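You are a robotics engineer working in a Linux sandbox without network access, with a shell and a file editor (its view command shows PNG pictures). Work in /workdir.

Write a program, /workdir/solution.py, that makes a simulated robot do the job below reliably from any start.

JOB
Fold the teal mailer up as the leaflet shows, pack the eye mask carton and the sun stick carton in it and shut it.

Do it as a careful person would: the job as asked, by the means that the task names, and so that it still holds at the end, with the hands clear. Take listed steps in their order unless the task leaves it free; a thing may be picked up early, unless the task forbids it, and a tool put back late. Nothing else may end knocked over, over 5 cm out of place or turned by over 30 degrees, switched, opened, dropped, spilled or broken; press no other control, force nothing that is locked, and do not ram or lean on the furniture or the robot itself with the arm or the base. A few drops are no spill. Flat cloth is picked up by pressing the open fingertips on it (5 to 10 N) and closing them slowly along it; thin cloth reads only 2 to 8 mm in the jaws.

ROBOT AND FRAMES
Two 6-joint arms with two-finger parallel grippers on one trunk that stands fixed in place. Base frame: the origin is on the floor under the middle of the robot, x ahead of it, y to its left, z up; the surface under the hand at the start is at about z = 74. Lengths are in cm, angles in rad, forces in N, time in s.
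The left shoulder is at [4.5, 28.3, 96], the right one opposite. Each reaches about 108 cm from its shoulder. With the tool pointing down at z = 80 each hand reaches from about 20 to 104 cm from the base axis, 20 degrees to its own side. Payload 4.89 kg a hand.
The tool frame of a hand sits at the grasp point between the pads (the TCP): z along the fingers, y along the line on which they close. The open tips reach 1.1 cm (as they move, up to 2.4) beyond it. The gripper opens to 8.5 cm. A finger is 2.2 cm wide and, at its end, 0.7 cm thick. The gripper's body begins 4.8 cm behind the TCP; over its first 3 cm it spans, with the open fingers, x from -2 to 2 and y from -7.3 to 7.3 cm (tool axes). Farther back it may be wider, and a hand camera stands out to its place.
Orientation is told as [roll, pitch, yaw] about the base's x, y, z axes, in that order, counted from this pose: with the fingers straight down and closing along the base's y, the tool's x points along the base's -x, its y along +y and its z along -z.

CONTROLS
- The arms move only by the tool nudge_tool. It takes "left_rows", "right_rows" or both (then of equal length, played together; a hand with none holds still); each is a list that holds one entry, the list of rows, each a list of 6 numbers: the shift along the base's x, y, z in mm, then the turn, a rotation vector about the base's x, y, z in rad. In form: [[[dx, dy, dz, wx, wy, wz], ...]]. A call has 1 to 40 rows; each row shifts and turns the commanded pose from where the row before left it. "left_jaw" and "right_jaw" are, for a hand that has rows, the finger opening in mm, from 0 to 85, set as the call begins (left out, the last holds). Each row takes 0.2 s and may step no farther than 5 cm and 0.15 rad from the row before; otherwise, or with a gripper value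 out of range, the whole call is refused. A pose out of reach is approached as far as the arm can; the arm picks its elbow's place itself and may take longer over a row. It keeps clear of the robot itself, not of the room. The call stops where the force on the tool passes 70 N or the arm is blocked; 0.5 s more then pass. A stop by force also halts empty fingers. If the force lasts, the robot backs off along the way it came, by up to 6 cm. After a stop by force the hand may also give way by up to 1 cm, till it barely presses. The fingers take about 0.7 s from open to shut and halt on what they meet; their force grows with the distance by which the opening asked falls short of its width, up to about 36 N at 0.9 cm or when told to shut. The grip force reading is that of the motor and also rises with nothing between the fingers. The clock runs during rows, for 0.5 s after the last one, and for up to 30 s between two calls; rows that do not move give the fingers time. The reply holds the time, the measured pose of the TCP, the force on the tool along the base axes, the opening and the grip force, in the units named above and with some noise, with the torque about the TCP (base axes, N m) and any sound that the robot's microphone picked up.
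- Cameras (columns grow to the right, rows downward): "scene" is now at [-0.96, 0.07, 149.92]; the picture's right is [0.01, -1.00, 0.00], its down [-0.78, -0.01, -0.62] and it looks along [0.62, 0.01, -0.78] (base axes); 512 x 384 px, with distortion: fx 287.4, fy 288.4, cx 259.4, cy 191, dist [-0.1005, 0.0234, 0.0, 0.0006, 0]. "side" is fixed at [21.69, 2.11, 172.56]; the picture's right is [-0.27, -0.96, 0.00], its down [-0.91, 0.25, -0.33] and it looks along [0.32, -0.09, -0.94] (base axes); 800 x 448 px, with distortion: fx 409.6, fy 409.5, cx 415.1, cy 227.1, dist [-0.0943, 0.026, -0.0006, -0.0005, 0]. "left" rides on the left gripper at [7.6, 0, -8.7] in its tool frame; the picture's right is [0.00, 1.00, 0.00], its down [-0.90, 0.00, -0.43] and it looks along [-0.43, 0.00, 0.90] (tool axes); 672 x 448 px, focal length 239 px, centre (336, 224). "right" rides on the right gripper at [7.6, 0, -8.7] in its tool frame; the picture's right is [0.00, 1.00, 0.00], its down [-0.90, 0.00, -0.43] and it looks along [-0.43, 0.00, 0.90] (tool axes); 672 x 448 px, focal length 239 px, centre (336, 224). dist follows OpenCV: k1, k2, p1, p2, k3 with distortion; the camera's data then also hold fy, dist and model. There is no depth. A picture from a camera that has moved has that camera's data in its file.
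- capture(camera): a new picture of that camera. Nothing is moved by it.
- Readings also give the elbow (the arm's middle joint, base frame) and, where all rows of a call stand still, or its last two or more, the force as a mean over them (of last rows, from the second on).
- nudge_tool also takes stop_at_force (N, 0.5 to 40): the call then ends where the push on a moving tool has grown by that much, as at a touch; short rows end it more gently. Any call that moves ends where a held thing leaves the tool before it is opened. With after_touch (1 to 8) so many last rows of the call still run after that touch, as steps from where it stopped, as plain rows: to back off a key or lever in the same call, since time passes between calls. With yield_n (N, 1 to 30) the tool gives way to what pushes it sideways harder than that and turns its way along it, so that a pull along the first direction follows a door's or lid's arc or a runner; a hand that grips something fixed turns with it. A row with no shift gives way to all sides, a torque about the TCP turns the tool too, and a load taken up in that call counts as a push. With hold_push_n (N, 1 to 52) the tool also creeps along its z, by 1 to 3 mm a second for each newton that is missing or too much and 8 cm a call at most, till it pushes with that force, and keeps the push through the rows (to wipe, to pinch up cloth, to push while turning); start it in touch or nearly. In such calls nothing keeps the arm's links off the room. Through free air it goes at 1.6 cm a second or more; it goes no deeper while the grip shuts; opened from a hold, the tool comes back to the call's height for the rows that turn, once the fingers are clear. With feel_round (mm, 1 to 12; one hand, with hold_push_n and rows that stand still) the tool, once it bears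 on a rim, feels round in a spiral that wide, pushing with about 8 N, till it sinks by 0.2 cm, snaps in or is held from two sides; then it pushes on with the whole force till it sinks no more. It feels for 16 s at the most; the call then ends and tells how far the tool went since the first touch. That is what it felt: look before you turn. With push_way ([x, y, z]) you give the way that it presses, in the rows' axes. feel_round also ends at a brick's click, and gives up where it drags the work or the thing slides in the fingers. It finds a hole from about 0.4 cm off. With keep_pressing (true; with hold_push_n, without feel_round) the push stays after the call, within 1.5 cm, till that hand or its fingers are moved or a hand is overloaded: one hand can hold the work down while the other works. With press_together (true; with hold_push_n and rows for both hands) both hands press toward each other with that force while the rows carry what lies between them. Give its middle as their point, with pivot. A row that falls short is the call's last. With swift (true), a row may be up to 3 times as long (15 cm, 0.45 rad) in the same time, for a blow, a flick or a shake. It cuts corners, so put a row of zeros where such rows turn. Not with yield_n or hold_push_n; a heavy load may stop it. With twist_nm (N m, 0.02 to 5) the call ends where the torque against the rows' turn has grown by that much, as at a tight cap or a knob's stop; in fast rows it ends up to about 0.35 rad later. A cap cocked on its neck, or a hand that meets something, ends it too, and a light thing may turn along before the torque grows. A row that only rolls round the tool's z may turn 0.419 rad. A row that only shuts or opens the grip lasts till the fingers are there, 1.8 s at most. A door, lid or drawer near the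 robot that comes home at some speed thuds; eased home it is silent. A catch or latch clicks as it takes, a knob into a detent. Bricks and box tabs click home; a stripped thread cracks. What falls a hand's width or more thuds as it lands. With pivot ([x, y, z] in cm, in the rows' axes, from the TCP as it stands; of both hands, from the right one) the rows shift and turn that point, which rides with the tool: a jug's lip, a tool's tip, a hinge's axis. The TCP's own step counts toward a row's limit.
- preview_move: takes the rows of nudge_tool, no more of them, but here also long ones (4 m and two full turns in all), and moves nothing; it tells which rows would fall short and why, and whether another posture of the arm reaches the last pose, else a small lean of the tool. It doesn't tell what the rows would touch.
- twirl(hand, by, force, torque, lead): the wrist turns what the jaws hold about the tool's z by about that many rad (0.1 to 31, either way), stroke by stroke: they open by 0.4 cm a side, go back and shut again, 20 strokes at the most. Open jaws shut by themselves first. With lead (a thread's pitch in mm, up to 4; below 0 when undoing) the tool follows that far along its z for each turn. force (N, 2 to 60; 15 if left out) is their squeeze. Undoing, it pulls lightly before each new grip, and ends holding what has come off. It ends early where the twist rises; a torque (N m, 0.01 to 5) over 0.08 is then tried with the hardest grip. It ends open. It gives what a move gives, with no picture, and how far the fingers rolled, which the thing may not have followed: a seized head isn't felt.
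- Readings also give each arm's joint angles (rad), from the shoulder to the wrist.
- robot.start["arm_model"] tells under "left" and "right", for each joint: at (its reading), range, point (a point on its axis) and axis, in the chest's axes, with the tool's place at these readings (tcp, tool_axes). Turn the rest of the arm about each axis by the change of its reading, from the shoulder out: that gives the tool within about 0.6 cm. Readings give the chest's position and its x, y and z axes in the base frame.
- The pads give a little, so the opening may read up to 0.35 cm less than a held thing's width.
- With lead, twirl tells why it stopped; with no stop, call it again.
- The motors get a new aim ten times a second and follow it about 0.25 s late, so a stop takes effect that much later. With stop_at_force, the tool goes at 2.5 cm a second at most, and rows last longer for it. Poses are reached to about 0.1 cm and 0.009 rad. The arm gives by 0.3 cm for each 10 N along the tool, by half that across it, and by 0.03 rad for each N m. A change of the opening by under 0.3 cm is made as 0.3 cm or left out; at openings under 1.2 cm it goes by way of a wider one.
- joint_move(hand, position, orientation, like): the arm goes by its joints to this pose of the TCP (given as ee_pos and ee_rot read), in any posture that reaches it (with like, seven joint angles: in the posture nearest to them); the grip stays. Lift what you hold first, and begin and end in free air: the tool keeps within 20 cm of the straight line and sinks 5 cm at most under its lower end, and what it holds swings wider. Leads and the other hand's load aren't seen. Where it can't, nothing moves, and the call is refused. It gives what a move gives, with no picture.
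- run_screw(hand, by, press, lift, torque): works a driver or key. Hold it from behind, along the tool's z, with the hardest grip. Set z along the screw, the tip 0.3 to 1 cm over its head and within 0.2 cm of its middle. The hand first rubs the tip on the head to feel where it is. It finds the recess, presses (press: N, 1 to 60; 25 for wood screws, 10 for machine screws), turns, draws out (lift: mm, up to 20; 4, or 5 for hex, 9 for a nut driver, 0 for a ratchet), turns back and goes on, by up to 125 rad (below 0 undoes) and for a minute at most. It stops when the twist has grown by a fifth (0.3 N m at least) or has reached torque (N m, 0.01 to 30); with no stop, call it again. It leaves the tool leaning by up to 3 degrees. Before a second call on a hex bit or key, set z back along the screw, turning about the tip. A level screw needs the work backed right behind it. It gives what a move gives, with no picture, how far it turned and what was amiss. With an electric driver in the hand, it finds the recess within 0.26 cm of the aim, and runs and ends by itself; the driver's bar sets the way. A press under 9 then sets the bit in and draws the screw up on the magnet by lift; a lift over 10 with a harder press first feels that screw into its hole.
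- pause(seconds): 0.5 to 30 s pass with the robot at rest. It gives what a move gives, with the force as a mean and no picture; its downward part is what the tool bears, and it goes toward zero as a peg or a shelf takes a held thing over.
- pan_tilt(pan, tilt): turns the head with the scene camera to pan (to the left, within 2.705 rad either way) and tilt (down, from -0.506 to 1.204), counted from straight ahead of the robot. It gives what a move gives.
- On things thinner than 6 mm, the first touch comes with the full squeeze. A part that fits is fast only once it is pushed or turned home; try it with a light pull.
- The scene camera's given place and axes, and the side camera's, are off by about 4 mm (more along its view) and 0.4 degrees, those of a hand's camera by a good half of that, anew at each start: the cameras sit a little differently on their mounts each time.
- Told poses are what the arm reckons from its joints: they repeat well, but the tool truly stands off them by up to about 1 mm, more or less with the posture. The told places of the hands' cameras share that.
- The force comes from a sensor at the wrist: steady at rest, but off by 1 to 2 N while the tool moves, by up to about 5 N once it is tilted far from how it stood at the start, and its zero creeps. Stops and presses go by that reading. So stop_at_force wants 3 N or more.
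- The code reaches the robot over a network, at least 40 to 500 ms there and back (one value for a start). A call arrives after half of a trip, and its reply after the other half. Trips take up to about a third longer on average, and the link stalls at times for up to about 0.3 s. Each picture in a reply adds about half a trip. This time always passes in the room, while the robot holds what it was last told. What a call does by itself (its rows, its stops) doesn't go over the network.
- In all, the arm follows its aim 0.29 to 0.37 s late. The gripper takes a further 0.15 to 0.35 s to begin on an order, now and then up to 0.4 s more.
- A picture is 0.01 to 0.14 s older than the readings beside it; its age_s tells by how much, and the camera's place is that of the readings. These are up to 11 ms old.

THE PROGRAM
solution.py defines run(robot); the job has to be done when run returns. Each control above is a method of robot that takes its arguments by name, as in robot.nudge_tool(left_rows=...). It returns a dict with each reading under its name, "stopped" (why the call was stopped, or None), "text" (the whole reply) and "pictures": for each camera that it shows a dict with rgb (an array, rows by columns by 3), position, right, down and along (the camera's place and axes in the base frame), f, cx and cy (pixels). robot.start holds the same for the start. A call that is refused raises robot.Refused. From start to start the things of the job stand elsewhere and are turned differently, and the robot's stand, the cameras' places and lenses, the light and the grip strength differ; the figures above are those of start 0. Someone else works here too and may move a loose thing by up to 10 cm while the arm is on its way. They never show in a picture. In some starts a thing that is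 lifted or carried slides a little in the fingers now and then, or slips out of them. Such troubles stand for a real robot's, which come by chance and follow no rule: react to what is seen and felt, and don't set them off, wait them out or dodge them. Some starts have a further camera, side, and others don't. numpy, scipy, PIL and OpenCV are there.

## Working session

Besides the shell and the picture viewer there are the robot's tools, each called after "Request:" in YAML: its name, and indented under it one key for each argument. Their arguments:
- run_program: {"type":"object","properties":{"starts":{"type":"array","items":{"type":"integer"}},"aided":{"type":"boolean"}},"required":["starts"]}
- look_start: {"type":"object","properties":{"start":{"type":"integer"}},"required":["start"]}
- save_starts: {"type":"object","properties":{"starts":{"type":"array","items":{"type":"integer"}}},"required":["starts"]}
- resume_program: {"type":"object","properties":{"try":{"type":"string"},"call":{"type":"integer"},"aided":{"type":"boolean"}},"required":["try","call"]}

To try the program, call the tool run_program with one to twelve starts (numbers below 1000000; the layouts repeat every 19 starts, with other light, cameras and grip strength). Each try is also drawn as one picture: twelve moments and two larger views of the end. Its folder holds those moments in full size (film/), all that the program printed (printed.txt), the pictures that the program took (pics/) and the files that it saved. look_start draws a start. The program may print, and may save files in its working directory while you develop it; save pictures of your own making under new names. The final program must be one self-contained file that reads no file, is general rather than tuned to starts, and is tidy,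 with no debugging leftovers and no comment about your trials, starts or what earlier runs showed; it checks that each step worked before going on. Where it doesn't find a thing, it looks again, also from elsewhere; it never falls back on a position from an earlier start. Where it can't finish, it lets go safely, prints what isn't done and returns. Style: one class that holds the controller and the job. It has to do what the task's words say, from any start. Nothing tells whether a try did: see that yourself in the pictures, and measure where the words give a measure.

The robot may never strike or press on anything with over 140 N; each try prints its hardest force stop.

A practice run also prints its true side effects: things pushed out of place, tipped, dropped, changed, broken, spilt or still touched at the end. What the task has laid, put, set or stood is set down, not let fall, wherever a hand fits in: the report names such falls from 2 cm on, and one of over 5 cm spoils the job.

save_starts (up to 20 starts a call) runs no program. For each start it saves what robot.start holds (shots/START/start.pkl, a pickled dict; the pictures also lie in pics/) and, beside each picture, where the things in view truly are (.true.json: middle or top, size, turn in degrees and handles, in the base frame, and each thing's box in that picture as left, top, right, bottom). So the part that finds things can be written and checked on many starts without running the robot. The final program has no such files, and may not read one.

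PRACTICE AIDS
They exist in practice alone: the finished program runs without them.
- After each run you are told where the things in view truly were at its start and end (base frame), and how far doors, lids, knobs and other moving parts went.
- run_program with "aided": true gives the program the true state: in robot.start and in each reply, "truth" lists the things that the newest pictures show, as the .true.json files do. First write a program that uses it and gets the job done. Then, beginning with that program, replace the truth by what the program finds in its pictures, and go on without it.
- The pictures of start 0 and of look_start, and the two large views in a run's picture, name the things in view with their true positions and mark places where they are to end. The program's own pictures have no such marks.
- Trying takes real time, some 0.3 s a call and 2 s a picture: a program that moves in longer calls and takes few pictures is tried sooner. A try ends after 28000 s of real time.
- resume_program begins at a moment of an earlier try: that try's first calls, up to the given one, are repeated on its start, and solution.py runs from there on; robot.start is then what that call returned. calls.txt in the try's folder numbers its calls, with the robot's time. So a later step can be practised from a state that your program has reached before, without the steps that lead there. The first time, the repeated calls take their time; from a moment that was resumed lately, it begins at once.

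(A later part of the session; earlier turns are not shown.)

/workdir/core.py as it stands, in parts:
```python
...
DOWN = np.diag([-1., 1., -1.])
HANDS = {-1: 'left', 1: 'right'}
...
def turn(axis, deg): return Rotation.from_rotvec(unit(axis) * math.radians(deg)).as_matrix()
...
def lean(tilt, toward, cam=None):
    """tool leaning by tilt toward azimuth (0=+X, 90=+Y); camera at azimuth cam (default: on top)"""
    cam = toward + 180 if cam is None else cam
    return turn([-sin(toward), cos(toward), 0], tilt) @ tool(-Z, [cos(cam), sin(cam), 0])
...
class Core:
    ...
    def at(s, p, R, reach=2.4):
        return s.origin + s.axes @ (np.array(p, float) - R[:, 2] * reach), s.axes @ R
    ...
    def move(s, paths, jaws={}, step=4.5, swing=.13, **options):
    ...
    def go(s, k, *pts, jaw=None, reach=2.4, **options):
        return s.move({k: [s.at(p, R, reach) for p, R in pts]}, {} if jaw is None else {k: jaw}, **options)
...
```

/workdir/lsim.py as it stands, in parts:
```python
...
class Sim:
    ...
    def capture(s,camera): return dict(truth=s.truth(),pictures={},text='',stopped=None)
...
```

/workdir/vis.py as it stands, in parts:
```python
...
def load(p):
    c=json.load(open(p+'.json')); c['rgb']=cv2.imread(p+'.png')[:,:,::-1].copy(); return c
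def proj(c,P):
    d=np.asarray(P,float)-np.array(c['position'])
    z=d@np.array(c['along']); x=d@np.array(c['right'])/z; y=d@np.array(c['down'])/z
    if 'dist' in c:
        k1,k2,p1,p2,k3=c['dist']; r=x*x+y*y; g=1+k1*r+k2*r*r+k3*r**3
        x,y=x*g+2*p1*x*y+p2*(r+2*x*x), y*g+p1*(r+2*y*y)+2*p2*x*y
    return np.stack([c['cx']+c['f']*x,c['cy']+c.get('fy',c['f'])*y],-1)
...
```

View /workdir/v/m.png

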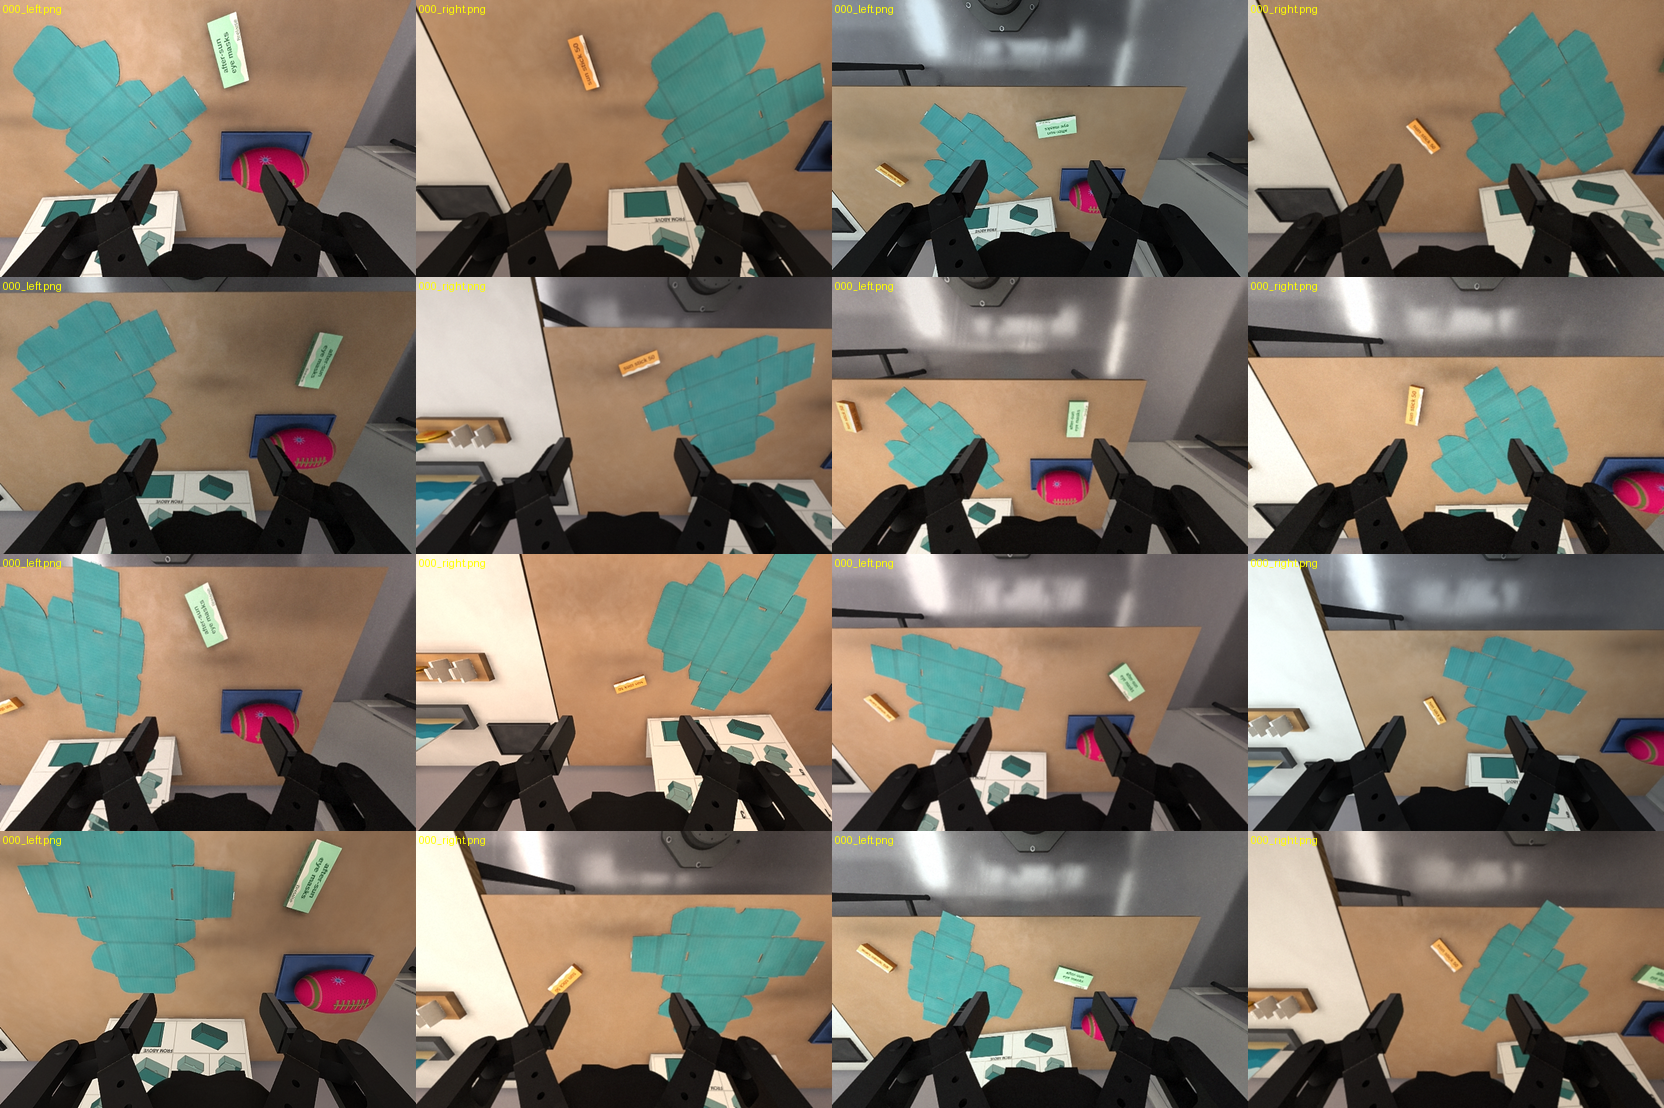

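```bash
cd /workdir; cat > c1.py <<'E'
import json,glob,numpy as np,pickle,cv2
from vis import *
E={0:38,1:48,2:43,3:38,4:48,5:53,6:48,7:48,8:43,9:58,10:43,11:38,12:53,13:38,14:43,15:53,16:53,17:53,18:48}
def truth(s):
    T={}
    for fn in glob.glob(f'/workdir/shots/{s}/pics/*.true.json'):
        for t in json.load(open(fn))['things']: T[t['name']]=t
    return T
if __name__=='__main__':
  np.set_printoptions(precision=2,suppress=True,linewidth=200)
  for s in range(19):
    T=truth(s); st=pickle.load(open(f'shots/{s}/start.pkl','rb'))
    for h in ('left','right'):
        c=st['pictures'][h]; im=cv2.GaussianBlur(c['rgb'].astype(np.float32),(0,0),1)+4; L=np.log(im); F=np.dstack([L[...,0]-L[...,1],L[...,2]-L[...,1],L[...,1]])
        tab=(F[...,0]>.12)&(F[...,0]<.5)&(F[...,1]<-.12)&(im[...,1]>50); ref=np.median(F[tab],0)
        out='%2d %s tab %s sd %s'%(s,h[0],ref,F[tab].std(0))
        for n,(a,b,z) in (('teal mailer',(8,4,74.3)),('eye mask carton',(5,2,75.8)),('sun stick carton',(4.3,1.1,75.8))):
            t=T[n]; y=np.radians(t['yaw']); g=np.random.rand(400,2)*2-1; P=np.c_[t['centre'][0]+g[:,0]*a*np.cos(y)-g[:,1]*b*np.sin(y),t['centre'][1]+g[:,0]*a*np.sin(y)+g[:,1]*b*np.cos(y),np.full(400,z)]
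            uv=proj(c,P).round().astype(int); ok=(uv[:,0]>=0)&(uv[:,0]<672)&(uv[:,1]>=0)&(uv[:,1]<270)
            if ok.sum()>200: out+=' %s %s'%(n[:3],np.median(F[uv[ok,1],uv[ok,0]],0)-ref)
        print(out, 'grip',np.median(im[420:445,300:370].reshape(-1,3),0).round(0)-4)
E
python c1.py
```

```text
 0 l tab [ 0.23 -0.24  4.91] sd [0.02 0.02 0.17] tea [-0.87  0.23  0.25] eye [-0.43  0.05  0.62] grip [20. 18. 17.]
 0 r tab [ 0.27 -0.31  4.86] sd [0.03 0.05 0.14] tea [-0.88  0.24  0.06] sun [ 0.16 -0.41  0.21] grip [19. 15. 12.]
 1 l tab [ 0.14 -0.22  4.94] sd [0.02 0.05 0.13] tea [-0.86  0.24  0.14] eye [-0.41  0.06  0.49] grip [11. 12. 12.]
 1 r tab [ 0.24 -0.29  4.84] sd [0.02 0.05 0.11] tea [-0.89  0.23  0.08] sun [ 0.15 -0.5   0.26] grip [18. 15. 13.]
 2 l tab [ 0.23 -0.26  4.89] sd [0.02 0.03 0.2 ] tea [-0.86  0.23  0.26] eye [-0.42  0.05  0.53] sun [-0.08 -0.17  0.49] grip [17. 16. 15.]
 2 r tab [ 0.21 -0.24  4.98] sd [0.02 0.04 0.21] tea [-0.87  0.24  0.09] eye [-0.46  0.03  0.35] sun [ 0.03 -0.35  0.32] grip [13. 12. 12.]
 3 l tab [ 0.19 -0.24  4.72] sd [0.02 0.02 0.2 ] tea [-0.87  0.24  0.31] eye [-0.47  0.02  0.36] grip [12. 11. 11.]
 3 r tab [ 0.23 -0.26  4.85] sd [0.03 0.09 0.15] tea [-0.88  0.25  0.12] sun [ 0.11 -0.36  0.24] grip [14. 12. 12.]
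 4 l tab [ 0.21 -0.23  5.05] sd [0.02 0.02 0.17] tea [-0.85  0.23  0.21] eye [-0.45  0.02  0.34] grip [15. 15. 15.]
 4 r tab [ 0.19 -0.27  4.96] sd [0.02 0.05 0.14] tea [-0.88  0.23  0.09] sun [ 0.07 -0.35  0.33] grip [16. 15. 13.]
 5 l tab [ 0.23 -0.26  5.06] sd [0.03 0.03 0.18] eye [-0.39  0.07  0.41] sun [-0.12 -0.08  0.32] grip [16. 14. 13.]
 5 r tab [ 0.22 -0.26  5.11] sd [0.02 0.03 0.15] tea [-0.84  0.23  0.07] sun [-0.09 -0.21  0.31] grip [18. 16. 14.]
 6 l tab [ 0.27 -0.26  5.11] sd [0.05 0.03 0.22] tea [-0.83  0.23  0.34] eye [-0.32  0.15  0.44] grip [25. 21. 20.]
 6 r tab [ 0.22 -0.24  4.93] sd [0.02 0.04 0.15] tea [-0.86  0.23  0.11] sun [ 0.06 -0.29  0.32] grip [15. 13. 12.]
 7 l tab [ 0.24 -0.26  4.95] sd [0.02 0.02 0.18] tea [-0.85  0.23  0.25] eye [-0.43  0.04  0.52] grip [16. 13. 13.]
 7 r tab [ 0.23 -0.28  4.98] sd [0.02 0.05 0.2 ] tea [-0.87  0.24  0.09] sun [ 0.04 -0.31  0.29] grip [13. 11. 11.]
 8 l tab [ 0.25 -0.25  4.84] sd [0.02 0.03 0.19] tea [-0.86  0.23  0.35] eye [-0.4   0.07  0.65] sun [-0.04 -0.32  0.49] grip [16. 14. 13.]
 8 r tab [ 0.3  -0.31  5.  ] sd [0.05 0.07 0.17] tea [-0.86  0.24  0.12] sun [-0.03 -0.44  0.26] grip [27. 22. 19.]
 9 l tab [ 0.25 -0.25  5.  ] sd [0.02 0.03 0.17] tea [-0.85  0.23  0.18] eye [-0.44  0.03  0.4 ] sun [-0.09 -0.13  0.38] grip [18. 15. 15.]
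 9 r tab [ 0.16 -0.23  4.89] sd [0.02 0.04 0.21] tea [-0.89  0.24  0.12] sun [ 0.04 -0.36  0.39] grip [12. 12. 13.]
10 l tab [ 0.24 -0.25  5.  ] sd [0.02 0.03 0.18] tea [-0.86  0.23  0.18] eye [-0.44  0.03  0.38] sun [-0.1  -0.18  0.39] grip [16. 14. 13.]
10 r tab [ 0.2  -0.29  4.92] sd [0.02 0.04 0.18] tea [-0.87  0.24  0.05] sun [ 0.02 -0.29  0.33] grip [14. 12. 10.]
11 l tab [ 0.24 -0.26  4.97] sd [0.02 0.02 0.19] tea [-0.86  0.23  0.19] eye [-0.46  0.02  0.34] grip [17. 15. 14.]
11 r tab [ 0.23 -0.28  4.92] sd [0.03 0.05 0.14] tea [-0.87  0.24  0.11] sun [ 0.14 -0.33  0.23] grip [18. 15. 13.]
12 l tab [ 0.18 -0.24  4.92] sd [0.02 0.02 0.21] tea [-0.86  0.22  0.32] eye [-0.45  0.03  0.39] grip [18. 17. 16.]
12 r tab [ 0.19 -0.26  5.03] sd [0.02 0.04 0.21] tea [-0.86  0.24  0.09] grip [15. 13. 13.]
13 l tab [ 0.23 -0.28  4.84] sd [0.02 0.02 0.18] tea [-0.87  0.24  0.27] eye [-0.46  0.03  0.39] grip [22. 19. 17.]
13 r tab [ 0.26 -0.31  5.04] sd [0.03 0.05 0.2 ] tea [-0.87  0.24  0.08] sun [-0.06 -0.37  0.3 ] grip [20. 16. 14.]
14 l tab [ 0.23 -0.26  4.89] sd [0.03 0.03 0.21] tea [-0.86  0.23  0.34] eye [-0.43  0.04  0.62] grip [22. 19. 16.]
14 r tab [ 0.21 -0.24  4.89] sd [0.03 0.05 0.15] tea [-0.89  0.24  0.11] sun [ 0.13 -0.37  0.24] grip [15. 13. 12.]
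15 l tab [ 0.19 -0.23  4.93] sd [0.02 0.04 0.14] tea [-0.86  0.23  0.18] eye [-0.44  0.03  0.46] sun [-0.07 -0.17  0.39] grip [17. 15. 16.]
15 r tab [ 0.22 -0.23  4.87] sd [0.02 0.05 0.16] tea [-0.89  0.24  0.07] sun [ 0.12 -0.43  0.26] grip [15. 12. 13.]
16 l tab [ 0.18 -0.26  5.07] sd [0.02 0.04 0.16] tea [-0.85  0.23  0.16] eye [-0.4   0.06  0.44] sun [-0.09 -0.13  0.35] grip [16. 15. 14.]
16 r tab [ 0.27 -0.32  4.86] sd [0.03 0.06 0.18] tea [-0.87  0.25  0.12] eye [-0.46  0.03  0.44] sun [ 0.03 -0.3   0.35] grip [15. 12. 11.]
17 l tab [ 0.24 -0.27  4.96] sd [0.02 0.04 0.18] tea [-0.85  0.24  0.19] eye [-0.41  0.06  0.47] grip [14. 12. 12.]
17 r tab [ 0.21 -0.26  4.94] sd [0.02 0.05 0.14] tea [-0.88  0.24  0.04] sun [ 0.14 -0.41  0.22] grip [17. 15. 15.]
18 l tab [ 0.17 -0.2   4.85] sd [0.02 0.04 0.16] tea [-0.87  0.23  0.24] eye [-0.45  0.03  0.49] sun [-0.02 -0.26  0.46] grip [13. 14. 13.]
18 r tab [ 0.13 -0.2   4.75] sd [0.03 0.17 0.19] tea [-0.91  0.26  0.26] eye [-0.5   0.03  0.43] sun [ 0.06 -0.37  0.45] grip [ 9. 11. 13.]
```

```bash
cd /workdir; cat > e1.py <<'E'
from steps import *
import pickle
def exp(b):
    b.move({k:[(np.array([58,-24*k,118.]),DOWN)] for k in HANDS},{-1:0,1:0})
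    pickle.dump({h:b.robot.capture(camera=h)['pictures'][h] for h in HANDS.values()},open('survey.pkl','wb'))
    b.origin=np.array([39.5,0,74.]); b.axes=turn(Z,-90)
    b.go(1,((24,0,30),lean(10,0,270)))
    for cam in (0,60,270):
      for tilt in (28,):
        R=lean(tilt,270,cam); out=[]
        for y in (-8.5,-9.5,-10.5,-11.5,-12.5,-13.5):
            P=[b.aim[1],b.at((2.5,-6,20),lean(tilt,270,(cam+270)/2+180*(cam<200))),b.at((2.5,-6,10),R),b.at((2.5,-6,-2),R),b.at((2.5,y,-2),R)]
            rows=[[*((q[0]-p[0])*10).tolist(),*Rotation.from_matrix(q[1]@p[1].T).as_rotvec().tolist()] for p,q in zip(P,P[1:])]
            t=b.robot.preview_move(right_rows=[rows])['text']; out.append((y,'meet' in t,re.findall(r'by ([\d.]+) cm',t)))
        print(cam,tilt,out)
    print(t[:400])
E
```

```text
(no output)
```

Request:
run_program:
  starts: [3,9,16]
  aided: true

```text
start 3: the program ran to its end; ended at 7 s after 23 calls; force stops 0; side effects: none; picture: runs/026_start3/film.png
truly, at the start (base frame, cm): teal mailer middle [53.3, -21.0, 74.1], turned -67.0 degrees; eye mask carton middle [51.3, 33.3, 74.9], turned -8.0 degrees; teal mailer inside top [53.7, -20.8, 74.3], turned -67.0 degrees; sun stick carton middle [45.8, -44.2, 74.9], turned 111.0 degrees; teal mailer left inner wall middle [46.0, -3.7, 74.1], turned to -0.0 degrees (shut 90.0, open 0.0); teal mailer left lid wing middle [63.6, -5.4, 74.1], turned to 0.0 degrees (shut 90.0, open 0.0); teal mailer left back ear middle [56.1, -7.7, 74.1], turned to 0.0 degrees (shut 90.0, open 0.0); teal mailer left wall top middle [47.3, -6.6, 74.1], turned to -0.0 degrees (shut 90.0, open 0.0); teal mailer right front ear middle [50.5, -34.2, 74.1], turned to -0.0 degrees (shut 90.0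, open 0.0); teal mailer right inner wall middle [60.6, -38.3, 74.1], turned to -0.0 degrees (shut 90.0, open 0.0); teal mailer left outer wall middle [48.5, -9.6, 74.1], turned to -0.0 degrees (shut 90.0, open 0.0); teal mailer right wall top middle [59.3, -35.3, 74.1], turned to -0.0 degrees (shut 90.0, open 0.0); teal mailer right outer wall middle [58.1, -32.3, 74.1], turned to -0.0 degrees (shut 90.0, open 0.0); pink rugby ball middle [72.5, 32.0, 79.6], turned 93.0 degrees; teal mailer left front ear middle [41.9, -13.7, 74.1], turned to -0.0 degrees (shut 90.0, open 0.0); teal mailer lid middle [67.6, -14.9, 74.1], turned to -0.0 degrees (shut 90.0, open 0.0)
truly, at the end (base frame, cm): teal mailer middle [53.3, -21.0, 74.1], turned -67.0 degrees; eye mask carton middle [51.3, 33.3, 74.9], turned -8.0 degrees; teal mailer inside top [53.7, -20.8, 74.3], turned -67.0 degrees; sun stick carton middle [45.8, -44.2, 74.9], turned 111.0 degrees; teal mailer front wall middle [46.1, -24.0, 74.1], turned to 0.0 degrees (shut 90.0, open 0.0); teal mailer left front ear middle [41.9, -13.7, 74.1], turned to -0.0 degrees (shut 90.0, open 0.0); teal mailer right front ear middle [50.5, -34.2, 74.1], turned to -0.0 degrees (shut 90.0, open 0.0); teal mailer left outer wall middle [48.5, -9.6, 74.1], turned to -0.0 degrees (shut 90.0, open 0.0); teal mailer left wall top middle [47.3, -6.6, 74.1], turned to -0.0 degrees (shut 90.0, open 0.0); teal mailer right outer wall middle [58.1, -32.3, 74.1], turned to -0.0 degrees (shut 90.0, open 0.0); teal mailer left inner wall middle [46.0, -3.7, 74.1], turned to -0.0 degrees (shut 90.0, open 0.0); teal mailer back wall middle [60.6, -17.9, 74.1], turned to -0.0 degrees (shut 90.0, open 0.0); teal mailer right wall top middle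 [59.3, -35.3, 74.1], turned to -0.0 degrees (shut 90.0, open 0.0); teal mailer left back ear middle [56.1, -7.7, 74.1], turned to 0.0 degrees (shut 90.0, open 0.0); teal mailer right inner wall middle [60.6, -38.3, 74.1], turned to -0.0 degrees (shut 90.0, open 0.0); teal mailer right back ear middle [64.7, -28.2, 74.1], turned to 0.0 degrees (shut 90.0, open 0.0)
truly, parts that move: teal mailer left inner wall turns from 90 (shut) to 0 (open) degrees: -0 at the start, -0 to -0 on the way, -0 at the end; teal mailer left lid wing turns from 90 (shut) to 0 (open) degrees: 0 at the start, 0 to 0 on the way, 0 at the end; teal mailer left back ear turns from 90 (shut) to 0 (open) degrees: 0 at the start, 0 to 0 on the way, 0 at the end; teal mailer left wall top turns from 90 (shut) to 0 (open) degrees: -0 at the start, -0 to -0 on the way, -0 at the end; teal mailer right front ear turns from 90 (shut) to 0 (open) degrees: -0 at the start, -0 to -0 on the way, -0 at the end; teal mailer right inner wall turns from 90 (shut) to 0 (open) degrees: -0 at the start, -0 to -0 on the way, -0 at the end; teal mailer left outer wall turns from 90 (shut) to 0 (open) degrees: -0 at the start, -0 to -0 on the way, -0 at the end; teal mailer right wall top turns from 90 (shut) to 0 (open) degrees: -0 at the start, -0 to -0 on the way, -0 at the end
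0 28 [(-8.5, False, []), (-9.5, False, []), (-10.5, False, []), (-11.5, False, []), (-12.5, False, []), (-13.5, False, [])]
60 28 [(-8.5, False, []), (-9.5, False, []), (-10.5, False, []), (-11.5, False, []), (-12.5, False, []), (-13.5, True, ['0.7'])]
270 28 [(-8.5, False, []), (-9.5, True, ['1.0']), (-10.5, True, ['2.1']), (-11.5, True, ['3.1']), (-12.5, True, ['4.1']), (-13.5, True, ['5.0'])]
right hand would fall short: row 4 (row 4: the arm would meet the robot's body; short by 5.0 cm and 0.0 rad; no clear posture reaches the last pose from here; it does with the tool turned by [0.0, 0.262, 0.0] rad about the base axes)

start 9: the program ran to its end; ended at 10 s after 23 calls; force stops 0; side effects: none; picture: runs/026_start9/film.png
truly, at the start (base frame, cm): teal mailer middle [72.7, -9.8, 74.1], turned -108.0 degrees; eye mask carton middle [73.1, 42.1, 74.9], turned 43.0 degrees; teal mailer inside top [73.0, -9.9, 74.3], turned -108.0 degrees; sun stick carton middle [81.5, -34.3, 74.9], turned 25.0 degrees; teal mailer right inner wall middle [66.9, -27.7, 74.1], turned to -0.0 degrees (shut 90.0, open 0.0); teal mailer right wall top middle [67.9, -24.7, 74.1], turned to -0.0 degrees (shut 90.0, open 0.0); teal mailer right outer wall middle [68.9, -21.5, 74.1], turned to -0.0 degrees (shut 90.0, open 0.0); teal mailer right front ear middle [61.9, -18.0, 74.1], turned to -0.0 degrees (shut 90.0, open 0.0); teal mailer right back ear middle [76.6, -22.8, 74.1], turned to 0.0 degrees (shut 90.0, open 0.0); teal mailer left front ear middle [68.7, 3.1, 74.1], turned to -0.0 degrees (shut 90.0, open 0.0); teal mailer left inner wall middle [78.4, 8.1, 74.1], turned to -0.0 degrees (shut 90.0, open 0.0); teal mailer left wall top middle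 [77.4, 5.0, 74.1], turned to -0.0 degrees (shut 90.0, open 0.0); teal mailer front wall middle [65.2, -7.4, 74.1], turned to 0.0 degrees (shut 90.0, open 0.0); teal mailer right lid wing middle [84.3, -24.4, 74.1], turned to 0.0 degrees (shut 90.0, open 0.0); teal mailer left outer wall middle [76.4, 1.9, 74.1], turned to -0.0 degrees (shut 90.0, open 0.0); teal mailer back wall middle [80.2, -12.2, 74.1], turned to -0.0 degrees (shut 90.0, open 0.0)
truly, at the end (base frame, cm): teal mailer middle [72.7, -9.8, 74.1], turned -108.0 degrees; eye mask carton middle [73.1, 42.1, 74.9], turned 43.0 degrees; teal mailer inside top [73.0, -9.9, 74.3], turned -108.0 degrees; sun stick carton middle [81.5, -34.3, 74.9], turned 25.0 degrees; teal mailer right front ear middle [61.9, -18.0, 74.1], turned to -0.0 degrees (shut 90.0, open 0.0); teal mailer right inner wall middle [66.9, -27.7, 74.1], turned to -0.0 degrees (shut 90.0, open 0.0); teal mailer right wall top middle [67.9, -24.7, 74.1], turned to -0.0 degrees (shut 90.0, open 0.0); teal mailer right outer wall middle [68.9, -21.5, 74.1], turned to -0.0 degrees (shut 90.0, open 0.0); teal mailer front wall middle [65.2, -7.4, 74.1], turned to 0.0 degrees (shut 90.0, open 0.0)
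truly, parts that move: teal mailer right inner wall turns from 90 (shut) to 0 (open) degrees: -0 at the start, -0 to -0 on the way, -0 at the end; teal mailer right wall top turns from 90 (shut) to 0 (open) degrees: -0 at the start, -0 to -0 on the way, -0 at the end; teal mailer right outer wall turns from 90 (shut) to 0 (open) degrees: -0 at the start, -0 to -0 on the way, -0 at the end; teal mailer right front ear turns from 90 (shut) to 0 (open) degrees: -0 at the start, -0 to -0 on the way, -0 at the end; teal mailer right back ear turns from 90 (shut) to 0 (open) degrees: 0 at the start, 0 to 0 on the way, 0 at the end; teal mailer left front ear turns from 90 (shut) to 0 (open) degrees: -0 at the start, -0 to -0 on the way, -0 at the end; teal mailer left inner wall turns from 90 (shut) to 0 (open) degrees: -0 at the start, -0 to -0 on the way, -0 at the end; teal mailer left wall top turns from 90 (shut) to 0 (open) degrees: -0 at the start, -0 to -0 on the way, -0 at the end
0 28 [(-8.5, False, []), (-9.5, False, []), (-10.5, False, []), (-11.5, False, []), (-12.5, False, []), (-13.5, False, [])]
60 28 [(-8.5, False, []), (-9.5, False, []), (-10.5, False, []), (-11.5, False, []), (-12.5, False, []), (-13.5, True, ['0.8'])]
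270 28 [(-8.5, False, []), (-9.5, True, ['1.0']), (-10.5, True, ['2.1']), (-11.5, True, ['3.1']), (-12.5, True, ['4.1']), (-13.5, True, ['5.0'])]
right hand would fall short: row 4 (row 4: the arm would meet the robot's body; short by 5.0 cm and 0.0 rad; no clear posture reaches the last pose from here; it does with the tool turned by [0.0, 0.262, 0.0] rad about the base axes)

start 16: the program ran to its end; ended at 5 s after 23 calls; force stops 0; side effects: none; picture: runs/026_start16/film.png
truly, at the start (base frame, cm): teal mailer middle [72.7, -27.8, 74.1], turned -26.0 degrees; eye mask carton middle [71.6, 14.6, 74.9], turned 73.0 degrees; teal mailer inside top [72.9, -27.5, 74.3], turned -26.0 degrees; sun stick carton middle [64.9, -45.6, 74.9], turned 39.0 degrees; teal mailer front wall middle [69.3, -34.8, 74.1], turned to 0.0 degrees (shut 90.0, open 0.0); teal mailer left front ear middle [59.3, -29.9, 74.1], turned to -0.0 degrees (shut 90.0, open 0.0); teal mailer right front ear middle [79.3, -39.6, 74.1], turned to -0.0 degrees (shut 90.0, open 0.0); teal mailer left outer wall middle [61.6, -22.4, 74.1], turned to -0.0 degrees (shut 90.0, open 0.0); teal mailer left wall top middle [58.7, -21.0, 74.1], turned to -0.0 degrees (shut 90.0, open 0.0); teal mailer left inner wall middle [55.8, -19.6, 74.1], turned to -0.0 degrees (shut 90.0, open 0.0); teal mailer left lid wing middle [70.2, -9.3, 74.1], turned to 0.0 degrees (shut 90.0, open 0.0); teal mailer right outer wall middle [83.7, -33.2, 74.1], turned to -0.0 degrees (shut 90.0, open 0.0); teal mailer left back ear middle [66.1, -16.0, 74.1], turned to 0.0 degrees (shut 90.0, open 0.0); teal mailer back wall middle [76.2, -20.8, 74.1], turned to -0.0 degrees (shut 90.0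, open 0.0); teal mailer right wall top middle [86.7, -34.7, 74.1], turned to -0.0 degrees (shut 90.0, open 0.0); teal mailer right inner wall middle [89.6, -36.1, 74.1], turned to -0.0 degrees (shut 90.0, open 0.0)
truly, at the end (base frame, cm): teal mailer middle [72.7, -27.8, 74.1], turned -26.0 degrees; eye mask carton middle [71.6, 14.6, 74.9], turned 73.0 degrees; teal mailer inside top [72.9, -27.5, 74.3], turned -26.0 degrees; sun stick carton middle [64.9, -45.6, 74.9], turned 39.0 degrees; teal mailer left inner wall middle [55.8, -19.6, 74.1], turned to -0.0 degrees (shut 90.0, open 0.0); teal mailer left wall top middle [58.7, -21.0, 74.1], turned to -0.0 degrees (shut 90.0, open 0.0); teal mailer left front ear middle [59.3, -29.9, 74.1], turned to -0.0 degrees (shut 90.0, open 0.0); teal mailer left outer wall middle [61.6, -22.4, 74.1], turned to -0.0 degrees (shut 90.0, open 0.0); teal mailer left back ear middle [66.1, -16.0, 74.1], turned to 0.0 degrees (shut 90.0, open 0.0)
truly, parts that move: teal mailer front wall turns from 90 (shut) to 0 (open) degrees: 0 at the start, 0 to 0 on the way, 0 at the end; teal mailer left front ear turns from 90 (shut) to 0 (open) degrees: -0 at the start, -0 to -0 on the way, -0 at the end; teal mailer right front ear turns from 90 (shut) to 0 (open) degrees: -0 at the start, -0 to -0 on the way, -0 at the end; teal mailer left outer wall turns from 90 (shut) to 0 (open) degrees: -0 at the start, -0 to -0 on the way, -0 at the end; teal mailer left wall top turns from 90 (shut) to 0 (open) degrees: -0 at the start, -0 to -0 on the way, -0 at the end; teal mailer left inner wall turns from 90 (shut) to 0 (open) degrees: -0 at the start, -0 to -0 on the way, -0 at the end; teal mailer left lid wing turns from 90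 (shut) to 0 (open) degrees: 0 at the start, 0 to 0 on the way, 0 at the end; teal mailer right outer wall turns from 90 (shut) to 0 (open) degrees: -0 at the start, -0 to -0 on the way, -0 at the end
0 28 [(-8.5, False, []), (-9.5, False, []), (-10.5, False, []), (-11.5, False, []), (-12.5, False, []), (-13.5, False, [])]
60 28 [(-8.5, False, []), (-9.5, False, []), (-10.5, False, []), (-11.5, False, []), (-12.5, False, []), (-13.5, True, ['0.7'])]
270 28 [(-8.5, False, []), (-9.5, True, ['1.0']), (-10.5, True, ['2.0']), (-11.5, True, ['3.0']), (-12.5, True, ['4.1']), (-13.5, True, ['5.0'])]
right hand would fall short: row 4 (row 4: the arm would meet the robot's body; short by 5.0 cm and 0.0 rad; no clear posture reaches the last pose from here; it does with the tool turned by [0.0, 0.262, 0.0] rad about the base axes)
```

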